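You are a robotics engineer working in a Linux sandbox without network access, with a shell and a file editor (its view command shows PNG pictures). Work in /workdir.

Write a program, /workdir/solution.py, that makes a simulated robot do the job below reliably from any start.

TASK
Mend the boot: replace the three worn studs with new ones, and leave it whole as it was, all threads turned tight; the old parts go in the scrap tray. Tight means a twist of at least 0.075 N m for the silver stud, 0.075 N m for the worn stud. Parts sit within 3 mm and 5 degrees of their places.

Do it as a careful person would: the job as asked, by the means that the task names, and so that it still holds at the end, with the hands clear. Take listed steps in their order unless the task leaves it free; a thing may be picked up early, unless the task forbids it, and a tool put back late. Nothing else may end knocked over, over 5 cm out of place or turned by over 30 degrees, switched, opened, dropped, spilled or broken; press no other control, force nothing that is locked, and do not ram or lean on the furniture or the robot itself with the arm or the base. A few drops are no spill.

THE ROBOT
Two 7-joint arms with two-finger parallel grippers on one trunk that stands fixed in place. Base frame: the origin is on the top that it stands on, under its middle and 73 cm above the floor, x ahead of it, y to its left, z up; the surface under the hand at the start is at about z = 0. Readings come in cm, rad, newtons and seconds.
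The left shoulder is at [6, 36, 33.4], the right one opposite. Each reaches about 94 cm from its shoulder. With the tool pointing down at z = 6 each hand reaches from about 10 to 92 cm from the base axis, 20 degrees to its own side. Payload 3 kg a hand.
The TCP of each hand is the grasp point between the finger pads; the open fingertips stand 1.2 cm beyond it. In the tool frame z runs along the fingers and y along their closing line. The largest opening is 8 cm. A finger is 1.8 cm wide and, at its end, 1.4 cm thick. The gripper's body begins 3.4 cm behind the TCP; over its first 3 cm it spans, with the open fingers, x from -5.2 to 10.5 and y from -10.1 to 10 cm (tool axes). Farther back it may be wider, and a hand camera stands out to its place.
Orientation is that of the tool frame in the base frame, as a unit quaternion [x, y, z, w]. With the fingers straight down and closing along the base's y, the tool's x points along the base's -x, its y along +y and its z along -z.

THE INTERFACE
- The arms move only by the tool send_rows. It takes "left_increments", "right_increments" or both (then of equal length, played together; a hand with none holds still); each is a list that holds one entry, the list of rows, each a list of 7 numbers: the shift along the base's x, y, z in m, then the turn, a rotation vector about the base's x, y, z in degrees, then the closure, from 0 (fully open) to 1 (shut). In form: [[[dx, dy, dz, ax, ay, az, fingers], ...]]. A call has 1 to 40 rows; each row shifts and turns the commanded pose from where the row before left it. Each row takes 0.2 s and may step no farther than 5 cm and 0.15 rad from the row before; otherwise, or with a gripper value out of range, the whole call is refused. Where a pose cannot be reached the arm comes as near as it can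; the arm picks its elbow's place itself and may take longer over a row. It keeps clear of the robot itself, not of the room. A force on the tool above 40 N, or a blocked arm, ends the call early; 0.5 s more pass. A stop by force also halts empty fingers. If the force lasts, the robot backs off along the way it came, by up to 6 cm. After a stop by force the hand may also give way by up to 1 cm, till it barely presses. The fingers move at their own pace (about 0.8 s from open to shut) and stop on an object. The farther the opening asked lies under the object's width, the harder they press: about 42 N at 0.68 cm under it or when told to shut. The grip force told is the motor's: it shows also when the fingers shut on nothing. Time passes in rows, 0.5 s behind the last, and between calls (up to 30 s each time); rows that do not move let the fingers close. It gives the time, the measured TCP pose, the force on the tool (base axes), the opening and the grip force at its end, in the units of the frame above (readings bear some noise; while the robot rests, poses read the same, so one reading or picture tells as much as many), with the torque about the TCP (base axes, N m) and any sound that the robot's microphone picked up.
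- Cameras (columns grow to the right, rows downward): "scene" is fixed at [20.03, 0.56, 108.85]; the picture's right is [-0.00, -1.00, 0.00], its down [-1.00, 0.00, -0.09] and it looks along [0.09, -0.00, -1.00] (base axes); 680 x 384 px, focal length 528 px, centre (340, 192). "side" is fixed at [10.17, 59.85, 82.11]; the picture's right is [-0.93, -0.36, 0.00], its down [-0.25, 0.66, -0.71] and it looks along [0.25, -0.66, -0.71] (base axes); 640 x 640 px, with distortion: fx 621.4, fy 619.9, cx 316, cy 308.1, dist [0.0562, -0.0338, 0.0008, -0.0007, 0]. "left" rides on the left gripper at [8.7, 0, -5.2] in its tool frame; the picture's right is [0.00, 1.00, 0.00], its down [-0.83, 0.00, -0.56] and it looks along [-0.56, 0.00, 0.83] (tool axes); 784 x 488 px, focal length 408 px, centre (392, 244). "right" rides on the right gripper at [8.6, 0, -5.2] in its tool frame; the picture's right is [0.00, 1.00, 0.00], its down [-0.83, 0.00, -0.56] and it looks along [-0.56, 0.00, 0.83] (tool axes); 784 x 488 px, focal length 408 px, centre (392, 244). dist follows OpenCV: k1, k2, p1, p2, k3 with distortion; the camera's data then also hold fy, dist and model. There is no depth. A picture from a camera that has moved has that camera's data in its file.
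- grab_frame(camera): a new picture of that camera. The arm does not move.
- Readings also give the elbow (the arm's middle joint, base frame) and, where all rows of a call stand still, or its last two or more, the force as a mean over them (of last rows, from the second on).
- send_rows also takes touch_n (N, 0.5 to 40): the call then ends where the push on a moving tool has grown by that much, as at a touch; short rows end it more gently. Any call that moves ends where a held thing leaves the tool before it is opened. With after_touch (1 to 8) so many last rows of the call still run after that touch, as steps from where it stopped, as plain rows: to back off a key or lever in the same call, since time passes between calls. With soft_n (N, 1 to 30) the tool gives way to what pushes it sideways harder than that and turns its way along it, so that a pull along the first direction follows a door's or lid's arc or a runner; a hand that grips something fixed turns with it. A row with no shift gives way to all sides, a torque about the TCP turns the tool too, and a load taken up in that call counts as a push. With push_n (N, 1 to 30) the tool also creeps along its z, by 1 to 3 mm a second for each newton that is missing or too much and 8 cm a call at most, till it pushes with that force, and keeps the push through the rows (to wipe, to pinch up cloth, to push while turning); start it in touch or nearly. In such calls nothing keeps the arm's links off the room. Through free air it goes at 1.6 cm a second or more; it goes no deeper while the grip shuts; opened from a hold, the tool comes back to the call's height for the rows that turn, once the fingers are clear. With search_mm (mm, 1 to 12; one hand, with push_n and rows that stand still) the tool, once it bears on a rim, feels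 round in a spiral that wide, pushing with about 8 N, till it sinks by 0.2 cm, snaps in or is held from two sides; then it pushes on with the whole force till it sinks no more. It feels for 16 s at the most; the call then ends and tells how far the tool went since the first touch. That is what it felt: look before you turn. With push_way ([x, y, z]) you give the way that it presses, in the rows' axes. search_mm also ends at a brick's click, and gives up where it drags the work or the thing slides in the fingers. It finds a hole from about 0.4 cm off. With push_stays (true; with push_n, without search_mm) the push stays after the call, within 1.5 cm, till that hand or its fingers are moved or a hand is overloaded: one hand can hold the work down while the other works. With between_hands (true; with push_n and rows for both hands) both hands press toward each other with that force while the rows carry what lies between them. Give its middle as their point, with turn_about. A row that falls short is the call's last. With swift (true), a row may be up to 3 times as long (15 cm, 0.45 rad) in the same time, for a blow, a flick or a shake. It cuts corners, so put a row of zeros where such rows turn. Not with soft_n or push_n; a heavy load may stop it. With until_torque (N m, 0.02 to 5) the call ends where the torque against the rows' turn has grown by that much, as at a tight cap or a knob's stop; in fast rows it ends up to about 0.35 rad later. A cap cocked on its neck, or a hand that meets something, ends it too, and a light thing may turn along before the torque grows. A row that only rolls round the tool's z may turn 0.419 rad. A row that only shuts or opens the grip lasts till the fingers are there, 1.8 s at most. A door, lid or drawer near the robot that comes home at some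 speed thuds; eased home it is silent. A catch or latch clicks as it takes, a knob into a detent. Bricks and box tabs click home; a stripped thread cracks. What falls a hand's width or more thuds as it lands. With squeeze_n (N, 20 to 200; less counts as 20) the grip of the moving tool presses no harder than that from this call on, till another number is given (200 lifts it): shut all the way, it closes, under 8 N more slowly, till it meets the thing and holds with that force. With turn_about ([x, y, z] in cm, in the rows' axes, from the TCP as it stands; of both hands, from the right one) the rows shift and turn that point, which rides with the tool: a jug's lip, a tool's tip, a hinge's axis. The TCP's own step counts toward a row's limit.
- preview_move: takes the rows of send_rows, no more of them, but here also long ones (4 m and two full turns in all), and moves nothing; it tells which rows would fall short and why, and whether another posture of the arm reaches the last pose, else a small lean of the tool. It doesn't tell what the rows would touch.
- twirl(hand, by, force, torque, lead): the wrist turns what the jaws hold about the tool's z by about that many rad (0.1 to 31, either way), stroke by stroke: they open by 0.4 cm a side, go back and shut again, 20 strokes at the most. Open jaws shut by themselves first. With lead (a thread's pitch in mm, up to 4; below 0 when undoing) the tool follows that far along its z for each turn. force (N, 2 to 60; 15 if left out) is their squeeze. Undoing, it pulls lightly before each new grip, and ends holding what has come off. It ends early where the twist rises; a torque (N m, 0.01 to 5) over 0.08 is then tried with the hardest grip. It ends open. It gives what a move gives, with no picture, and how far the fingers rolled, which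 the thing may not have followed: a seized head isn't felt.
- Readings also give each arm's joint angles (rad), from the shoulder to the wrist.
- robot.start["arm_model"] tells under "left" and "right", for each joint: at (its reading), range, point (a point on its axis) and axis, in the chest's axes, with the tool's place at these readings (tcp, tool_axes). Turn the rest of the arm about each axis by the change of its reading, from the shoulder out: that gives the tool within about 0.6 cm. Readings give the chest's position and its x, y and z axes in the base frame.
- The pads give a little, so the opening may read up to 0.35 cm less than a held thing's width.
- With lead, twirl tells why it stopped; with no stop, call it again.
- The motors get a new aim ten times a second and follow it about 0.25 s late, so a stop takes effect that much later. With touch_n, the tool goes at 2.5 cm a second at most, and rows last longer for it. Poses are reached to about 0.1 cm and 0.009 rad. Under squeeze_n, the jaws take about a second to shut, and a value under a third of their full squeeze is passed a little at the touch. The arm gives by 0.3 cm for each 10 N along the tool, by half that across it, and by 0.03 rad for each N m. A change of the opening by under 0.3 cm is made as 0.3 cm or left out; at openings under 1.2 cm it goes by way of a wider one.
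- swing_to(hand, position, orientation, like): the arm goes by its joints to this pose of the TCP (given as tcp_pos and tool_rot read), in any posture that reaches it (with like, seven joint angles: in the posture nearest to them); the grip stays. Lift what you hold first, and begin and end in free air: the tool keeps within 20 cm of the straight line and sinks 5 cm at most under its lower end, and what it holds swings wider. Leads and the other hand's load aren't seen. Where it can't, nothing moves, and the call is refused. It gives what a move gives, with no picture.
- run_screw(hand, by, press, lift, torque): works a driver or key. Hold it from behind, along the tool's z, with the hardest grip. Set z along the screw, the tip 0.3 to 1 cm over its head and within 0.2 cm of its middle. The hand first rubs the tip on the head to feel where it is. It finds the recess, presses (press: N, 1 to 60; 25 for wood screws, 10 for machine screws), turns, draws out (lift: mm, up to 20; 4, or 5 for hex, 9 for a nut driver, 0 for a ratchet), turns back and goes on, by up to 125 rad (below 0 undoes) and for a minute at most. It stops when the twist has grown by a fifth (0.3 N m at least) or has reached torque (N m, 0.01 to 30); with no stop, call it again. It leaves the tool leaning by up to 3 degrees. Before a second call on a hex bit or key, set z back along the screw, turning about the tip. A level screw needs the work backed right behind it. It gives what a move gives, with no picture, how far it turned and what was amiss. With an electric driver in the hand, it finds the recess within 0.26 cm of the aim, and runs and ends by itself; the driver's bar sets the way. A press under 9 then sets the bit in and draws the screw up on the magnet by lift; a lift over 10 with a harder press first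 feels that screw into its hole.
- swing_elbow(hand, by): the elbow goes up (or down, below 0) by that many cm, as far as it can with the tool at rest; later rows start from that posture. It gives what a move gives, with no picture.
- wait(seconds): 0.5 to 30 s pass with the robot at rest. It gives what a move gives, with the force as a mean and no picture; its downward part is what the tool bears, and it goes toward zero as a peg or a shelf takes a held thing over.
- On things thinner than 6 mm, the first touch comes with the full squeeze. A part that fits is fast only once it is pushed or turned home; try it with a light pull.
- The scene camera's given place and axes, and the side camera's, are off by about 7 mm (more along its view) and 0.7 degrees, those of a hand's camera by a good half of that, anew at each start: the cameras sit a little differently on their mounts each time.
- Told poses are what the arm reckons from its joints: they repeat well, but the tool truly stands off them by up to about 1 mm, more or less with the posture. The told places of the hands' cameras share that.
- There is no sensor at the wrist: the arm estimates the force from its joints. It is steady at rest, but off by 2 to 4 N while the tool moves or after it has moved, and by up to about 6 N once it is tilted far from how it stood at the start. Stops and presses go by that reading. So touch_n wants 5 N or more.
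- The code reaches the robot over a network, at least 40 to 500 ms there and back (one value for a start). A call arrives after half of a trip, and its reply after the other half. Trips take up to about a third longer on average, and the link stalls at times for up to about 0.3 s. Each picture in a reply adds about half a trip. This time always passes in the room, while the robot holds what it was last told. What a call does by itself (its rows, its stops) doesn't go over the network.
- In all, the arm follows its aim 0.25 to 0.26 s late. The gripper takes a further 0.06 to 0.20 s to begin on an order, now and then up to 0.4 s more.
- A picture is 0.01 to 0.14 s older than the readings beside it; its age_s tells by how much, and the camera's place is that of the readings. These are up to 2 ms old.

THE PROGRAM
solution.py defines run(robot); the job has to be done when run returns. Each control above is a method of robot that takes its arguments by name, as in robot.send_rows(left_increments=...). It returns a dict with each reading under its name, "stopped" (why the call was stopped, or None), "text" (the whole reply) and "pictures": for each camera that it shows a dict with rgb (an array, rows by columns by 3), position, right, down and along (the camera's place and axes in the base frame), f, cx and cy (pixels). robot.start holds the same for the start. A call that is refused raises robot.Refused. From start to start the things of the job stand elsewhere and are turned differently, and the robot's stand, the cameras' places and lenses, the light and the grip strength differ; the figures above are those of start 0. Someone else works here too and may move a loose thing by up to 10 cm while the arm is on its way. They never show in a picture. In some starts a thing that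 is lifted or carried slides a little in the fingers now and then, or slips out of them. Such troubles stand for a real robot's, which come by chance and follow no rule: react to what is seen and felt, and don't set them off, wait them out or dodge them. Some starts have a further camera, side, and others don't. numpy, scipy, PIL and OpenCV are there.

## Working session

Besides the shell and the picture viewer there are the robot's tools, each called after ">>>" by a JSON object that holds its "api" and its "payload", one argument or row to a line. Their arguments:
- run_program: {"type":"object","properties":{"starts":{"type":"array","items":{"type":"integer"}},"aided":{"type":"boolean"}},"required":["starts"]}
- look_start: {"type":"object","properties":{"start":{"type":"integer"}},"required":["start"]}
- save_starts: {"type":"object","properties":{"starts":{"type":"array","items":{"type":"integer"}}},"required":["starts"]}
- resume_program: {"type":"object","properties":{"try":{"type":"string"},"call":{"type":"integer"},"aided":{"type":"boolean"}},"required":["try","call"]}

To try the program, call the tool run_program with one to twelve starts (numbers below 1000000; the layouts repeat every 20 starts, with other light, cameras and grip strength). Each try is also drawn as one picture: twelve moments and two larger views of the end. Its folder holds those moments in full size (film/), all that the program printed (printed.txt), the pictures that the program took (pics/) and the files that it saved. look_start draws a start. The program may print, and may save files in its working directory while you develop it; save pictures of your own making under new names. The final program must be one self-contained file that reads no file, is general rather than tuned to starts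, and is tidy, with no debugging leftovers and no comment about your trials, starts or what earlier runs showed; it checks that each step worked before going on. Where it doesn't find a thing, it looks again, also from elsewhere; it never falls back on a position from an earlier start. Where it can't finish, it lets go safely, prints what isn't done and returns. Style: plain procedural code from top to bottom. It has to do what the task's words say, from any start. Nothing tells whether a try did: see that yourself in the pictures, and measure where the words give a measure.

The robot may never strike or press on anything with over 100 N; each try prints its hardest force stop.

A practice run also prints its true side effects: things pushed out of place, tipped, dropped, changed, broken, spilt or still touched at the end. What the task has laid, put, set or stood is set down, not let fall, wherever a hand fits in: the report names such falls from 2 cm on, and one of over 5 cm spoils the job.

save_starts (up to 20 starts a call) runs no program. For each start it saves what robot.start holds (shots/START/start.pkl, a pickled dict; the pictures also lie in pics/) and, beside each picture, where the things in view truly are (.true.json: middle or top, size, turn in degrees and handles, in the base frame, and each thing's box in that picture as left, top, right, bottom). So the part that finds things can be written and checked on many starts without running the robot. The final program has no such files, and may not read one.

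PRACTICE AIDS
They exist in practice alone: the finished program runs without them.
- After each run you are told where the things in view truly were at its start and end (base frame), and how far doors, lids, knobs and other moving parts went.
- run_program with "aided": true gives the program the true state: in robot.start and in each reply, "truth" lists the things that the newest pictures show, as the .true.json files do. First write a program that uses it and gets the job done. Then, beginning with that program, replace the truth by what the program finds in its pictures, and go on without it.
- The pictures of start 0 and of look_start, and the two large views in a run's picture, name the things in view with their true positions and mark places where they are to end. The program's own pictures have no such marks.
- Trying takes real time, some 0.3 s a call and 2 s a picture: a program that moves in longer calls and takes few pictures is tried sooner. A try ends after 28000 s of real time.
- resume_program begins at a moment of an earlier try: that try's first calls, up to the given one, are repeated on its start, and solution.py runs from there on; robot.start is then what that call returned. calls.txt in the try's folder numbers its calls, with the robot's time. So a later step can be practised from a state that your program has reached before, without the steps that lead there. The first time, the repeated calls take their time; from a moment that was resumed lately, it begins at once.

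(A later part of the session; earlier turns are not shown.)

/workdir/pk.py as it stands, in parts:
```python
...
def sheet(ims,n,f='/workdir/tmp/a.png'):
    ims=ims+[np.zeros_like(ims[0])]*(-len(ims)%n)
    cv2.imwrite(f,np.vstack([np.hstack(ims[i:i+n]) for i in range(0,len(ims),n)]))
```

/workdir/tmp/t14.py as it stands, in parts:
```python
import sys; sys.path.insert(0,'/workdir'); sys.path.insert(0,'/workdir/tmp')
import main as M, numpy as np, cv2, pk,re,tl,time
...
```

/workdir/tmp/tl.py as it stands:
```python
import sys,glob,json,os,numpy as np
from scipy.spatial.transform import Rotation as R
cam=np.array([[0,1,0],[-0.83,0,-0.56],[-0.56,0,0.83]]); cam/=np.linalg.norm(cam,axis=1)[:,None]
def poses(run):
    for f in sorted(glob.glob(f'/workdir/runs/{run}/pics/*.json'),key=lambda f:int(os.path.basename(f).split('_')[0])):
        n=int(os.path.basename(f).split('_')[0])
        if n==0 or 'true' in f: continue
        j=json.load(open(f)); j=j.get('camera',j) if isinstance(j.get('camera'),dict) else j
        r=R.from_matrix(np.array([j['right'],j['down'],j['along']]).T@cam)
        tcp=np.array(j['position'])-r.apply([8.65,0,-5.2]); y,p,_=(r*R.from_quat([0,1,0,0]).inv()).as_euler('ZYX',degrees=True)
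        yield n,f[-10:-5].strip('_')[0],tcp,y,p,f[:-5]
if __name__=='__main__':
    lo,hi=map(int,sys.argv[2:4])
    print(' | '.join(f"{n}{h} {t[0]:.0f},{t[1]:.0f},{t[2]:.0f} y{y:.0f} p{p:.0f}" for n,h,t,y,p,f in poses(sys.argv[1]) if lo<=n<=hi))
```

>>> {"api": "run_program", "payload": {
  "starts": [112,113,114,115,116,117,118,119,120,121,122,123]
}}

```text
start 112: the program ran to its end; ended at 1560 s after 358 calls; force stops 0; side effects: none; picture: runs/020_start112/film.png
truly, at the start (base frame, cm): silver stud middle [32.4, 14.3, 17.3], turned -90.0 degrees; silver stud middle [27.0, -19.0, 3.0], turned -90.0 degrees; silver stud middle [33.0, -19.0, 3.0], turned -90.0 degrees; silver stud middle [37.5, 1.7, 17.3], turned -90.0 degrees; silver stud middle [32.3, -4.1, 17.3], turned -90.0 degrees; silver stud middle [39.0, -19.0, 3.0], turned -90.0 degrees; worn stud middle [36.7, 14.3, 17.0], turned -90.0 degrees; worn stud middle [31.6, 1.7, 17.0], turned -90.0 degrees; worn stud middle [37.4, -4.1, 17.0], turned -90.0 degrees; scrap tray top [32.0, 29.5, 1.6], turned -90.0 degrees; mounted football boot middle [34.5, 4.6, 9.0], turned -90.0 degrees; football boot leaflet middle [62.7, 12.9, 13.3], turned -91.0 degrees; scrap tray middle [32.0, 29.5, 2.5], turned -90.0 degrees
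truly, at the end (base frame, cm): silver stud middle [32.2, 14.3, 17.3], turned -90.0 degrees; silver stud middle [36.5, 14.3, 17.3], turned -154.0 degrees; silver stud middle [31.4, 1.7, 17.3], turned 117.0 degrees; silver stud middle [37.3, 1.7, 17.3], turned -90.0 degrees; silver stud middle [32.1, -4.1, 17.3], turned -90.0 degrees; silver stud middle [37.2, -4.1, 17.3], turned -168.0 degrees; worn stud middle [32.8, 29.9, 2.5], turned -76.0 degrees; worn stud middle [30.6, 28.0, 2.5], turned -150.0 degrees; worn stud middle [29.8, 31.3, 2.5], turned -15.0 degrees; scrap tray top [32.0, 29.5, 1.6], turned -90.0 degrees

start 113: the program ran to its end; ended at 1621 s after 353 calls; force stops 0; side effects: none; picture: runs/020_start113/film.png
truly, at the start (base frame, cm): silver stud middle [32.3, 4.3, 17.3], turned -90.0 degrees; silver stud middle [27.0, -29.0, 3.0], turned -90.0 degrees; silver stud middle [33.0, -29.0, 3.0], turned -90.0 degrees; silver stud middle [37.5, -8.3, 17.3], turned -90.0 degrees; silver stud middle [32.3, -14.1, 17.3], turned -90.0 degrees; silver stud middle [39.0, -29.0, 3.0], turned -90.0 degrees; worn stud middle [36.6, 4.3, 17.0], turned -90.0 degrees; worn stud middle [31.6, -8.3, 17.0], turned -90.0 degrees; worn stud middle [37.4, -14.1, 17.0], turned -90.0 degrees; scrap tray top [32.0, 19.5, 1.6], turned -90.0 degrees; football boot leaflet middle [62.7, -5.1, 13.3], turned -88.0 degrees
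truly, at the end (base frame, cm): silver stud middle [32.3, 4.3, 17.3], turned -90.0 degrees; silver stud middle [36.6, 4.3, 17.3], turned -168.0 degrees; silver stud middle [31.6, -8.3, 17.3], turned 118.0 degrees; silver stud middle [37.5, -8.3, 17.3], turned -90.0 degrees; silver stud middle [32.2, -14.1, 17.3], turned -90.0 degrees; silver stud middle [37.3, -14.1, 17.3], turned 177.0 degrees; worn stud middle [32.2, 20.1, 2.5], turned -149.0 degrees; worn stud middle [30.2, 17.9, 2.5], turned -150.0 degrees; worn stud middle [34.8, 21.9, 2.5], turned -90.0 degrees; scrap tray top [32.0, 19.5, 1.6], turned -90.0 degrees

start 114: the program ran to its end; ended at 1594 s after 353 calls; force stops 0; side effects: none; picture: runs/020_start114/film.png
truly, at the start (base frame, cm): silver stud middle [32.4, 4.3, 17.3], turned -90.0 degrees; silver stud middle [27.0, -29.0, 3.0], turned -90.0 degrees; silver stud middle [33.0, -29.0, 3.0], turned -90.0 degrees; silver stud middle [37.5, -8.3, 17.3], turned -90.0 degrees; silver stud middle [32.3, -14.1, 17.3], turned -90.0 degrees; silver stud middle [39.0, -29.0, 3.0], turned -90.0 degrees; worn stud middle [36.7, 4.3, 17.0], turned -90.0 degrees; worn stud middle [31.6, -8.3, 17.0], turned -90.0 degrees; worn stud middle [37.4, -14.1, 17.0], turned -90.0 degrees; scrap tray top [32.0, 19.5, 1.6], turned -90.0 degrees; football boot leaflet middle [62.7, -3.5, 13.3], turned -91.0 degrees; mounted football boot middle [34.5, -5.4, 9.0], turned -90.0 degrees; scrap tray middle [32.0, 19.5, 2.5], turned -90.0 degrees; red work board middle [35.0, -5.5, 1.2], turned -90.0 degrees
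truly, at the end (base frame, cm): silver stud middle [32.3, 4.3, 17.3], turned -90.0 degrees; silver stud middle [36.6, 4.3, 17.3], turned -168.0 degrees; silver stud middle [31.4, -8.3, 17.3], turned 118.0 degrees; silver stud middle [37.3, -8.3, 17.3], turned -90.0 degrees; silver stud middle [32.1, -14.1, 17.3], turned -90.0 degrees; silver stud middle [37.2, -14.1, 17.3], turned 177.0 degrees; worn stud middle [32.2, 20.0, 2.5], turned 30.0 degrees; worn stud middle [30.3, 18.0, 2.5], turned -150.0 degrees; worn stud middle [34.7, 22.1, 2.5], turned -90.0 degrees; scrap tray top [32.0, 19.5, 1.6], turned -90.0 degrees

start 115: the program ran to its end; ended at 1655 s after 359 calls; force stops 0; side effects: none; picture: runs/020_start115/film.png
truly, at the start (base frame, cm): silver stud middle [32.4, 4.3, 17.3], turned -90.0 degrees; silver stud middle [27.0, -29.0, 3.0], turned -90.0 degrees; silver stud middle [33.0, -29.0, 3.0], turned -90.0 degrees; silver stud middle [37.5, -8.3, 17.3], turned -90.0 degrees; silver stud middle [32.3, -14.1, 17.3], turned -90.0 degrees; silver stud middle [39.0, -29.0, 3.0], turned -90.0 degrees; worn stud middle [36.7, 4.3, 17.0], turned -90.0 degrees; worn stud middle [31.6, -8.3, 17.0], turned -90.0 degrees; worn stud middle [37.4, -14.1, 17.0], turned -90.0 degrees; scrap tray top [32.0, 19.5, 1.6], turned -90.0 degrees; football boot leaflet middle [63.6, -4.2, 13.3], turned -90.0 degrees; mounted football boot middle [34.5, -5.4, 9.0], turned -90.0 degrees
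truly, at the end (base frame, cm): silver stud middle [32.3, 4.3, 17.3], turned -90.0 degrees; silver stud middle [36.6, 4.3, 17.3], turned -168.0 degrees; silver stud middle [31.5, -8.3, 17.3], turned 117.0 degrees; silver stud middle [37.4, -8.3, 17.3], turned -90.0 degrees; silver stud middle [32.2, -14.1, 17.3], turned -90.0 degrees; silver stud middle [37.3, -14.1, 17.3], turned 163.0 degrees; worn stud middle [32.3, 19.9, 2.5], turned -150.0 degrees; worn stud middle [34.9, 18.5, 2.5], turned -75.0 degrees; worn stud middle [30.3, 18.0, 2.5], turned -90.0 degrees; scrap tray top [32.0, 19.5, 1.6], turned -90.0 degrees

start 116: the program ran to its end; ended at 1791 s after 395 calls; force stops 0; side effects: none; picture: runs/020_start116/film.png
truly, at the start (base frame, cm): silver stud middle [32.4, 4.3, 17.3], turned -90.0 degrees; silver stud middle [27.0, -29.0, 3.0], turned -90.0 degrees; silver stud middle [33.0, -29.0, 3.0], turned -90.0 degrees; silver stud middle [37.5, -8.3, 17.3], turned -90.0 degrees; silver stud middle [32.3, -14.1, 17.3], turned -90.0 degrees; silver stud middle [39.0, -29.0, 3.0], turned -90.0 degrees; worn stud middle [36.7, 4.3, 17.0], turned -90.0 degrees; worn stud middle [31.6, -8.3, 17.0], turned -90.0 degrees; worn stud middle [37.4, -14.1, 17.0], turned -90.0 degrees; scrap tray top [32.0, 19.5, 1.6], turned -90.0 degrees; football boot leaflet middle [63.1, 0.4, 13.3], turned -87.0 degrees; mounted football boot middle [34.5, -5.4, 9.0], turned -90.0 degrees; scrap tray middle [32.0, 19.5, 2.5], turned -90.0 degrees
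truly, at the end (base frame, cm): silver stud middle [32.3, 4.3, 17.3], turned -90.0 degrees; silver stud middle [36.6, 4.3, 17.3], turned -167.0 degrees; silver stud middle [31.6, -8.3, 17.3], turned 117.0 degrees; silver stud middle [37.5, -8.3, 17.3], turned -90.0 degrees; silver stud middle [32.3, -14.1, 17.3], turned -90.0 degrees; silver stud middle [37.4, -14.1, 17.3], turned -3.0 degrees; worn stud middle [32.5, 19.9, 2.5], turned 105.0 degrees; worn stud middle [29.6, 18.4, 2.5], turned -150.0 degrees; worn stud middle [34.8, 18.4, 2.5], turned -15.0 degrees; scrap tray top [32.0, 19.5, 1.6], turned -90.0 degrees

start 117: the program ran to its end; ended at 1848 s after 402 calls; force stops 0; side effects: none; picture: runs/020_start117/film.png
truly, at the start (base frame, cm): silver stud middle [32.3, 4.3, 17.3], turned -90.0 degrees; silver stud middle [27.0, -29.0, 3.0], turned -90.0 degrees; silver stud middle [33.0, -29.0, 3.0], turned -90.0 degrees; silver stud middle [37.5, -8.3, 17.3], turned -90.0 degrees; silver stud middle [32.3, -14.1, 17.3], turned -90.0 degrees; silver stud middle [39.0, -29.0, 3.0], turned -90.0 degrees; worn stud middle [36.6, 4.3, 17.0], turned -90.0 degrees; worn stud middle [31.6, -8.3, 17.0], turned -90.0 degrees; worn stud middle [37.4, -14.1, 17.0], turned -90.0 degrees; scrap tray top [32.0, 19.5, 1.6], turned -90.0 degrees; mounted football boot middle [34.5, -5.4, 9.0], turned -90.0 degrees; football boot leaflet middle [64.0, -7.6, 13.3], turned -90.0 degrees; scrap tray middle [32.0, 19.5, 2.5], turned -90.0 degrees; red work board middle [35.0, -5.5, 1.2], turned -90.0 degrees
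truly, at the end (base frame, cm): silver stud middle [32.3, 4.3, 17.3], turned -90.0 degrees; silver stud middle [36.6, 4.3, 17.3], turned -168.0 degrees; silver stud middle [31.5, -8.3, 17.3], turned 117.0 degrees; silver stud middle [37.4, -8.3, 17.3], turned -90.0 degrees; silver stud middle [32.1, -14.1, 17.3], turned -90.0 degrees; silver stud middle [37.2, -14.1, 17.3], turned 177.0 degrees; worn stud middle [32.7, 20.0, 2.5], turned 105.0 degrees; worn stud middle [29.5, 18.4, 2.5], turned -150.0 degrees; worn stud middle [34.8, 18.5, 2.5], turned -15.0 degrees; scrap tray top [32.0, 19.5, 1.6], turned -90.0 degrees

start 118: the program ran to its end; ended at 1655 s after 364 calls; force stops 0; side effects: none; picture: runs/020_start118/film.png
truly, at the start (base frame, cm): silver stud middle [32.4, 9.3, 17.3], turned -90.0 degrees; silver stud middle [27.0, -24.0, 3.0], turned -90.0 degrees; silver stud middle [33.0, -24.0, 3.0], turned -90.0 degrees; silver stud middle [37.5, -3.3, 17.3], turned -90.0 degrees; silver stud middle [32.3, -9.1, 17.3], turned -90.0 degrees; silver stud middle [39.0, -24.0, 3.0], turned -90.0 degrees; worn stud middle [36.7, 9.3, 17.0], turned -90.0 degrees; worn stud middle [31.6, -3.3, 17.0], turned -90.0 degrees; worn stud middle [37.4, -9.1, 17.0], turned -90.0 degrees; scrap tray top [32.0, 24.5, 1.6], turned -90.0 degrees; football boot leaflet middle [62.7, -1.4, 13.3], turned -92.0 degrees; mounted football boot middle [34.5, -0.4, 9.0], turned -90.0 degrees
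truly, at the end (base frame, cm): silver stud middle [32.3, 9.3, 17.3], turned -90.0 degrees; silver stud middle [36.6, 9.3, 17.3], turned -167.0 degrees; silver stud middle [31.5, -3.3, 17.3], turned 117.0 degrees; silver stud middle [37.4, -3.3, 17.3], turned -90.0 degrees; silver stud middle [32.2, -9.1, 17.3], turned -90.0 degrees; silver stud middle [37.3, -9.1, 17.3], turned 177.0 degrees; worn stud middle [32.9, 25.0, 2.5], turned 105.0 degrees; worn stud middle [29.5, 23.3, 2.5], turned -150.0 degrees; worn stud middle [34.8, 23.4, 2.5], turned -15.0 degrees; scrap tray top [32.0, 24.5, 1.6], turned -90.0 degrees

start 119: the program ran to its end; ended at 1628 s after 358 calls; force stops 0; side effects: none; picture: runs/020_start119/film.png
truly, at the start (base frame, cm): silver stud middle [32.4, 4.3, 17.3], turned -90.0 degrees; silver stud middle [27.0, -29.0, 3.0], turned -90.0 degrees; silver stud middle [33.0, -29.0, 3.0], turned -90.0 degrees; silver stud middle [37.5, -8.3, 17.3], turned -90.0 degrees; silver stud middle [32.3, -14.1, 17.3], turned -90.0 degrees; silver stud middle [39.0, -29.0, 3.0], turned -90.0 degrees; worn stud middle [36.7, 4.3, 17.0], turned -90.0 degrees; worn stud middle [31.6, -8.3, 17.0], turned -90.0 degrees; worn stud middle [37.4, -14.1, 17.0], turned -90.0 degrees; scrap tray top [32.0, 19.5, 1.6], turned -90.0 degrees; mounted football boot middle [34.5, -5.4, 9.0], turned -90.0 degrees; football boot leaflet middle [62.7, -11.3, 13.3], turned -88.0 degrees; scrap tray middle [32.0, 19.5, 2.5], turned -90.0 degrees; red work board middle [35.0, -5.5, 1.2], turned -90.0 degrees
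truly, at the end (base frame, cm): silver stud middle [32.3, 4.3, 17.3], turned -90.0 degrees; silver stud middle [36.6, 4.3, 17.3], turned 167.0 degrees; silver stud middle [31.5, -8.3, 17.3], turned 117.0 degrees; silver stud middle [37.4, -8.3, 17.3], turned -90.0 degrees; silver stud middle [32.2, -14.1, 17.3], turned -90.0 degrees; silver stud middle [37.3, -14.1, 17.3], turned 178.0 degrees; worn stud middle [31.8, 19.9, 2.5], turned -75.0 degrees; worn stud middle [29.1, 17.9, 2.5], turned -150.0 degrees; worn stud middle [34.7, 18.4, 2.5], turned -15.0 degrees; scrap tray top [32.0, 19.5, 1.6], turned -90.0 degrees

start 120: the program ran to its end; ended at 1691 s after 356 calls; force stops 0; side effects: none; picture: runs/020_start120/film.png
truly, at the start (base frame, cm): silver stud middle [32.4, 9.3, 17.3], turned -90.0 degrees; silver stud middle [27.0, -24.0, 3.0], turned -90.0 degrees; silver stud middle [33.0, -24.0, 3.0], turned -90.0 degrees; silver stud middle [37.5, -3.3, 17.3], turned -90.0 degrees; silver stud middle [32.3, -9.1, 17.3], turned -90.0 degrees; silver stud middle [39.0, -24.0, 3.0], turned -90.0 degrees; worn stud middle [36.7, 9.3, 17.0], turned -90.0 degrees; worn stud middle [31.6, -3.3, 17.0], turned -90.0 degrees; worn stud middle [37.4, -9.1, 17.0], turned -90.0 degrees; scrap tray top [32.0, 24.5, 1.6], turned -90.0 degrees; football boot leaflet middle [62.1, -0.3, 13.3], turned -90.0 degrees; mounted football boot middle [34.5, -0.4, 9.0], turned -90.0 degrees; red work board middle [35.0, -0.5, 1.2], turned -90.0 degrees; scrap tray middle [32.0, 24.5, 2.5], turned -90.0 degrees
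truly, at the end (base frame, cm): silver stud middle [32.3, 9.3, 17.3], turned -90.0 degrees; silver stud middle [36.6, 9.3, 17.3], turned -169.0 degrees; silver stud middle [31.5, -3.3, 17.3], turned 116.0 degrees; silver stud middle [37.4, -3.3, 17.3], turned -90.0 degrees; silver stud middle [32.2, -9.1, 17.3], turned -90.0 degrees; silver stud middle [37.3, -9.1, 17.3], turned 161.0 degrees; worn stud middle [31.7, 25.0, 2.5], turned -150.0 degrees; worn stud middle [34.3, 26.9, 2.5], turned -151.0 degrees; worn stud middle [29.9, 23.1, 2.5], turned -90.0 degrees; scrap tray top [32.0, 24.5, 1.6], turned -90.0 degrees

start 121: the program ran to its end; ended at 1594 s after 369 calls; force stops 0; side effects: none; picture: runs/020_start121/film.png
truly, at the start (base frame, cm): silver stud middle [32.3, 4.3, 17.3], turned -90.0 degrees; silver stud middle [27.0, -29.0, 3.0], turned -90.0 degrees; silver stud middle [33.0, -29.0, 3.0], turned -90.0 degrees; silver stud middle [37.5, -8.3, 17.3], turned -90.0 degrees; silver stud middle [32.3, -14.1, 17.3], turned -90.0 degrees; silver stud middle [39.0, -29.0, 3.0], turned -90.0 degrees; worn stud middle [36.6, 4.3, 17.0], turned -90.0 degrees; worn stud middle [31.6, -8.3, 17.0], turned -90.0 degrees; worn stud middle [37.4, -14.1, 17.0], turned -90.0 degrees; scrap tray top [32.0, 19.5, 1.6], turned -90.0 degrees; football boot leaflet middle [63.3, -6.2, 13.3], turned -87.0 degrees; mounted football boot middle [34.5, -5.4, 9.0], turned -90.0 degrees
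truly, at the end (base frame, cm): silver stud middle [32.3, 4.3, 17.3], turned -90.0 degrees; silver stud middle [36.6, 4.3, 17.3], turned 165.0 degrees; silver stud middle [31.5, -8.3, 17.3], turned 117.0 degrees; silver stud middle [37.4, -8.3, 17.3], turned -90.0 degrees; silver stud middle [32.2, -14.1, 17.3], turned -90.0 degrees; silver stud middle [37.3, -14.1, 17.3], turned 177.0 degrees; worn stud middle [31.3, 19.9, 2.5], turned 105.0 degrees; worn stud middle [34.3, 22.0, 2.5], turned -150.0 degrees; worn stud middle [34.8, 18.6, 2.5], turned -15.0 degrees; scrap tray top [32.0, 19.5, 1.6], turned -90.0 degrees

start 122: the program ran to its end; ended at 1630 s after 361 calls; force stops 0; side effects: none; picture: runs/020_start122/film.png
truly, at the start (base frame, cm): silver stud middle [32.4, 9.3, 17.3], turned -90.0 degrees; silver stud middle [27.0, -24.0, 3.0], turned -90.0 degrees; silver stud middle [33.0, -24.0, 3.0], turned -90.0 degrees; silver stud middle [37.5, -3.3, 17.3], turned -90.0 degrees; silver stud middle [32.3, -9.1, 17.3], turned -90.0 degrees; silver stud middle [39.0, -24.0, 3.0], turned -90.0 degrees; worn stud middle [36.7, 9.3, 17.0], turned -90.0 degrees; worn stud middle [31.6, -3.3, 17.0], turned -90.0 degrees; worn stud middle [37.4, -9.1, 17.0], turned -90.0 degrees; scrap tray top [32.0, 24.5, 1.6], turned -90.0 degrees; mounted football boot middle [34.5, -0.4, 9.0], turned -90.0 degrees; football boot leaflet middle [63.3, 6.2, 13.3], turned -89.0 degrees; red work board middle [35.0, -0.5, 1.2], turned -90.0 degrees
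truly, at the end (base frame, cm): silver stud middle [32.3, 9.3, 17.3], turned -90.0 degrees; silver stud middle [36.6, 9.3, 17.3], turned -169.0 degrees; silver stud middle [31.6, -3.3, 17.3], turned 117.0 degrees; silver stud middle [37.5, -3.3, 17.3], turned -90.0 degrees; silver stud middle [32.3, -9.1, 17.3], turned -90.0 degrees; silver stud middle [37.4, -9.1, 17.3], turned 178.0 degrees; worn stud middle [31.8, 24.9, 2.5], turned -75.0 degrees; worn stud middle [29.6, 23.3, 2.5], turned -150.0 degrees; worn stud middle [34.3, 23.4, 2.5], turned -14.0 degrees; scrap tray top [32.0, 24.5, 1.6], turned -90.0 degrees

start 123: the program ran to its end; ended at 1610 s after 360 calls; force stops 0; side effects: none; picture: runs/020_start123/film.png
truly, at the start (base frame, cm): silver stud middle [32.3, 4.3, 17.3], turned -90.0 degrees; silver stud middle [27.0, -29.0, 3.0], turned -90.0 degrees; silver stud middle [33.0, -29.0, 3.0], turned -90.0 degrees; silver stud middle [37.5, -8.3, 17.3], turned -90.0 degrees; silver stud middle [32.3, -14.1, 17.3], turned -90.0 degrees; silver stud middle [39.0, -29.0, 3.0], turned -90.0 degrees; worn stud middle [36.6, 4.3, 17.0], turned -90.0 degrees; worn stud middle [31.6, -8.3, 17.0], turned -90.0 degrees; worn stud middle [37.4, -14.1, 17.0], turned -90.0 degrees; scrap tray top [32.0, 19.5, 1.6], turned -90.0 degrees; football boot leaflet middle [62.3, -7.0, 13.3], turned -89.0 degrees
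truly, at the end (base frame, cm): silver stud middle [32.3, 4.3, 17.3], turned -90.0 degrees; silver stud middle [36.6, 4.3, 17.3], turned -168.0 degrees; silver stud middle [31.5, -8.3, 17.3], turned 117.0 degrees; silver stud middle [37.4, -8.3, 17.3], turned -90.0 degrees; silver stud middle [32.2, -14.1, 17.3], turned -90.0 degrees; silver stud middle [37.3, -14.1, 17.3], turned 177.0 degrees; worn stud middle [31.6, 19.9, 2.5], turned -150.0 degrees; worn stud middle [29.9, 17.9, 2.5], turned -150.0 degrees; worn stud middle [34.3, 21.9, 2.5], turned -90.0 degrees; scrap tray top [32.0, 19.5, 1.6], turned -90.0 degrees
```

```bash
cd /workdir; for s in 112 113 114 115 116 117 118 119 120 121 122 123; do echo -n "$s printed=$(wc -c < runs/020_start$s/printed.txt) "; python - <<EOF
import sys; sys.path.insert(0,'tmp'); import tl
P=list(tl.poses('020_start$s'))
print('pics',len(P),'lookouts',[(n,h) for n,h,t,y,p,f in P if t[2]>35 and (abs(t[1])>17.5 or t[0]>44)], 'rack close',sum(1 for n,h,t,y,p,f in P if h=='l' and t[2]<10),'tilted',[(n,round(p)) for n,h,t,y,p,f in P if t[2]<24 and abs(p)>6 and abs(p-25)>1])
EOF
done; head -5 runs/020_start116/calls.txt
```

```text
112 printed=0 pics 71 lookouts [] rack close 3 tilted []
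113 printed=0 pics 71 lookouts [] rack close 3 tilted []
114 printed=0 pics 71 lookouts [] rack close 3 tilted []
115 printed=0 pics 71 lookouts [] rack close 3 tilted []
116 printed=0 pics 76 lookouts [] rack close 4 tilted [(192, 19), (200, 19)]
117 printed=0 pics 83 lookouts [(191, 'l'), (194, 'l'), (198, 'l'), (200, 'l')] rack close 4 tilted [(297, 16)]
118 printed=0 pics 71 lookouts [] rack close 3 tilted []
119 printed=0 pics 72 lookouts [] rack close 4 tilted []
120 printed=0 pics 71 lookouts [] rack close 3 tilted []
121 printed=0 pics 72 lookouts [] rack close 3 tilted []
122 printed=0 pics 72 lookouts [] rack close 4 tilted []
123 printed=0 pics 71 lookouts [] rack close 3 tilted []
1 2.4 s send_rows
2 5.3 s send_rows
3 5.5 s grab_frame
4 7.2 s send_rows
5 7.5 s grab_frame
```

View /workdir/runs/020_start117/film.png

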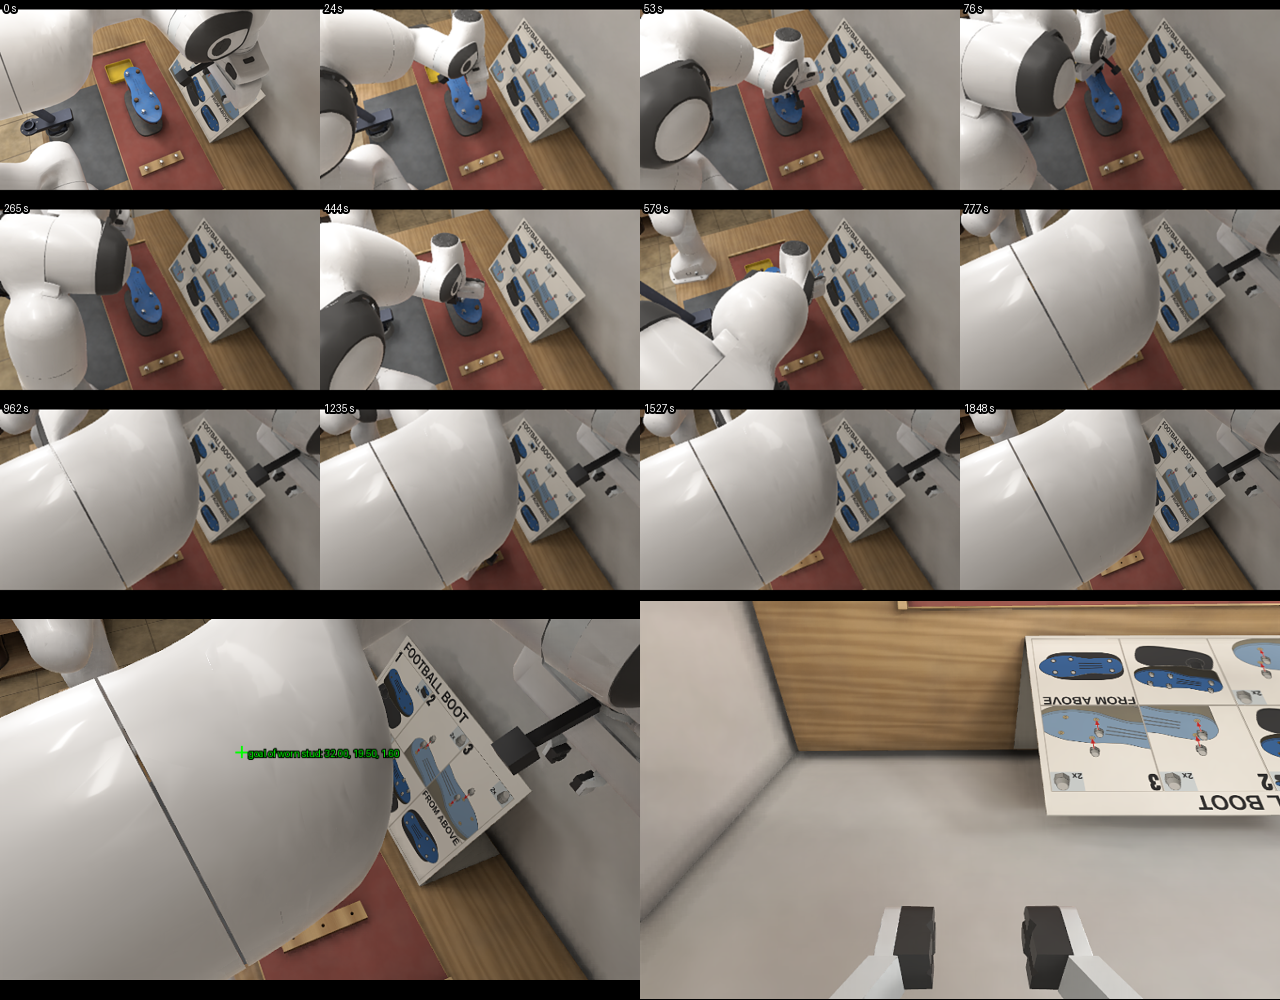

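```bash
cd /workdir && python tmp/tl.py 020_start116 170 250; echo; python tmp/tl.py 020_start117 170 310; python - <<'EOF'
import sys; sys.path.insert(0,'/workdir/tmp'); sys.path.insert(0,'/workdir')
import tl,cv2,pk,numpy as np
ims=[]
for s in range(112,124):
    f=list(tl.poses(f'020_start{s}'))[-1][-1]
    im=cv2.imread(f+'.png')[30:290,170:720].copy(); cv2.putText(im,str(s),(4,18),0,0.6,(255,255,255),2); ims.append(im)
pk.sheet(ims,3)
EOF
```

```text
172l 27,-29,8 y-123 p-0 | 184l 36,4,22 y-90 p-1 | 192l 37,3,22 y-90 p19 | 200l 37,3,22 y-90 p19 | 210l 37,4,22 y-161 p0 | 212l 37,4,22 y-21 p-1 | 221l 37,4,22 y-161 p-0 | 223l 37,4,22 y-21 p-0 | 232l 37,4,22 y-21 p-0 | 234l 37,4,22 y-161 p-0 | 243l 34,-6,40 y-0 p20 | 246l 35,-26,24 y-135 p-0

173l 27,-29,8 y-120 p-0 | 187l 34,-6,40 y0 p20 | 189l 35,0,40 y-0 p20 | 191l 35,-18,40 y0 p20 | 194l 35,18,40 y0 p20 | 198l 45,-8,42 y-0 p20 | 200l 45,8,42 y0 p20 | 203l 27,-14,40 y0 p20 | 206l 27,14,40 y0 p20 | 209l 34,-6,40 y0 p19 | 211l 35,-26,24 y-135 p-0 | 217l 27,-29,8 y-116 p-0 | 228l 36,4,22 y-90 p0 | 237l 36,4,22 y-161 p-0 | 240l 37,4,22 y-21 p0 | 249l 36,4,22 y-161 p-0 | 251l 37,4,22 y-21 p-0 | 260l 37,4,22 y-21 p-0 | 262l 37,4,22 y-161 p-0 | 270l 34,-6,40 y0 p20 | 272l 35,-27,24 y-135 p-0 | 277l 33,-29,8 y-59 p-0 | 289l 31,-8,22 y-105 p-0 | 297l 31,-10,22 y-105 p16 | 306l 31,-8,22 y-175 p-0 | 308l 31,-8,22 y-35 p-0
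```

View /workdir/tmp/a.png

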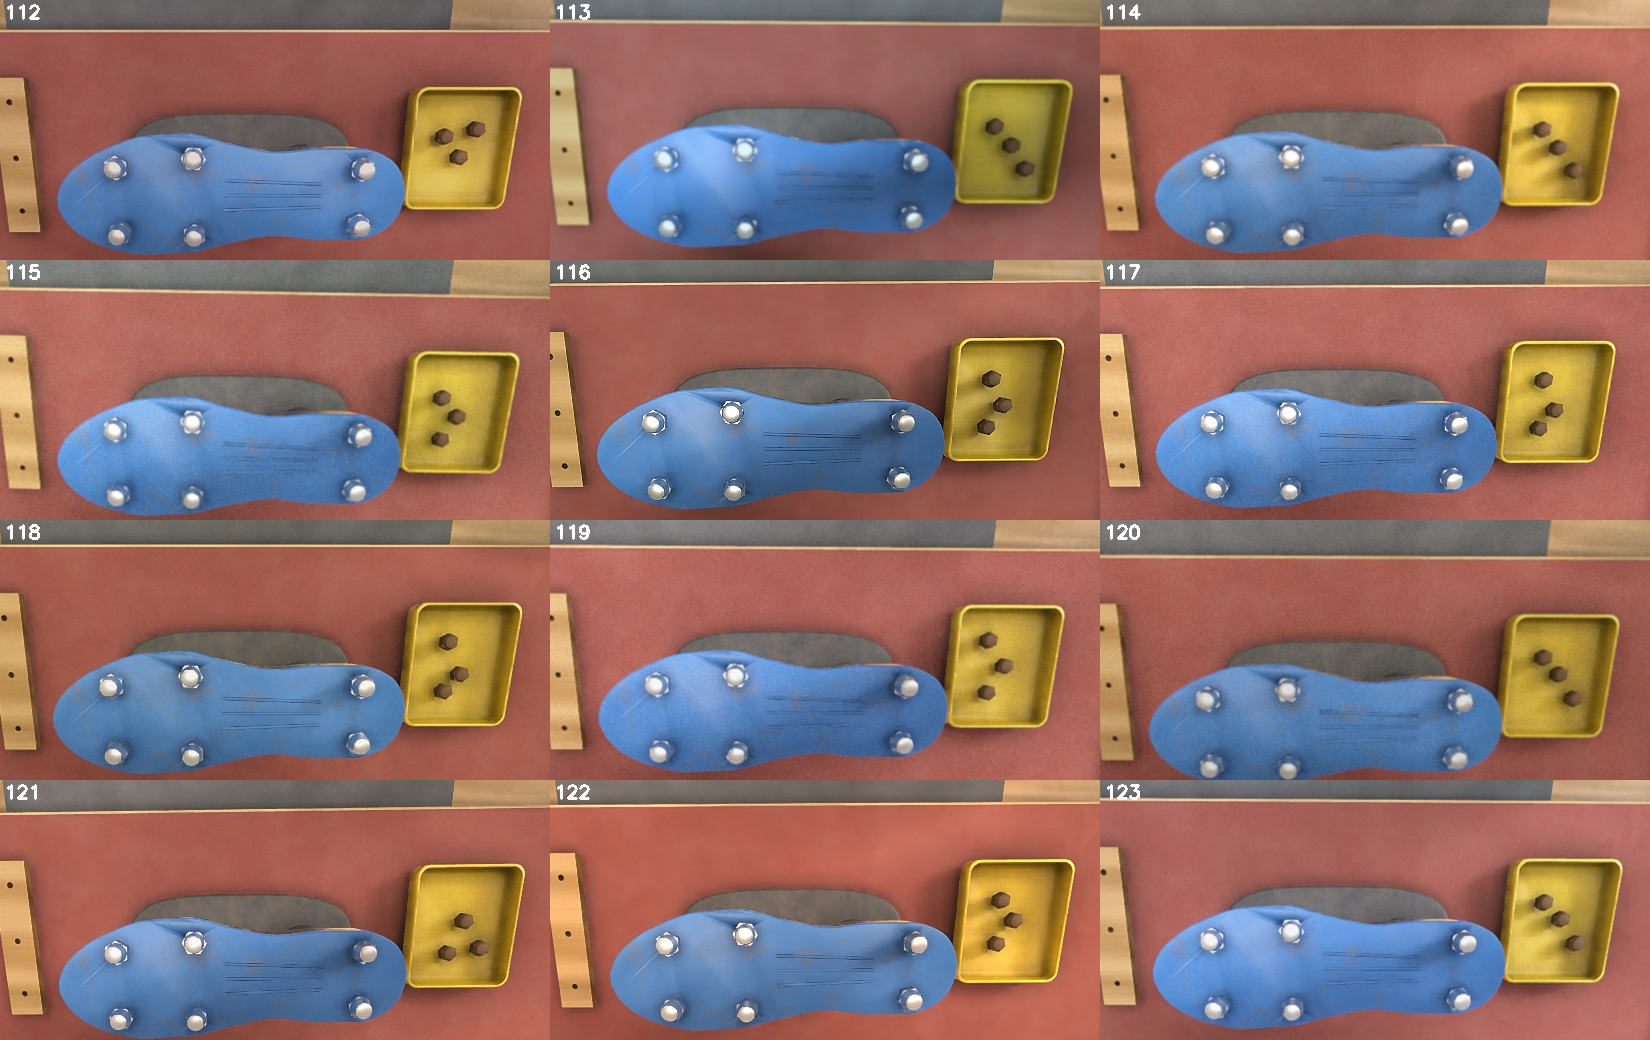

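```bash
cd /workdir && cmp main.py solution.py && python - <<'EOF'
import sys; sys.path.insert(0,'tmp'); import tl
for s in (116,119,121,122):
    print(s,[(n,t.round().tolist(),round(y)) for n,h,t,y,p,f in tl.poses(f'020_start{s}') if h=='l' and t[2]<10])
import cv2,pk
P={n:f for n,h,t,y,p,f in tl.poses('020_start117')}; Q={n:f for n,h,t,y,p,f in tl.poses('020_start116')}
pk.sheet([cv2.resize(cv2.imread(f+'.png')[120:440,192:592],None,fx=.8,fy=.8) for f in (P[173],P[217],P[289],Q[184],Q[200])],5)
EOF
```

```text
116 [(172, [27.0, -29.0, 8.0], -123), (252, [33.0, -29.0, 8.0], -57), (311, [39.0, -29.0, 8.0], 137), (330, [39.0, -26.0, 8.0], 93)]
119 [(169, [27.0, -29.0, 8.0], -121), (230, [33.0, -29.0, 8.0], -59), (291, [39.0, -29.0, 8.0], 123), (297, [39.0, -29.0, 8.0], -120)]
121 [(173, [27.0, -29.0, 8.0], -118), (235, [33.0, -29.0, 8.0], -58), (296, [39.0, -29.0, 8.0], -120)]
122 [(172, [27.0, -24.0, 8.0], -122), (236, [33.0, -24.0, 8.0], -61), (296, [39.0, -24.0, 8.0], 137), (302, [39.0, -24.0, 8.0], -120)]
```

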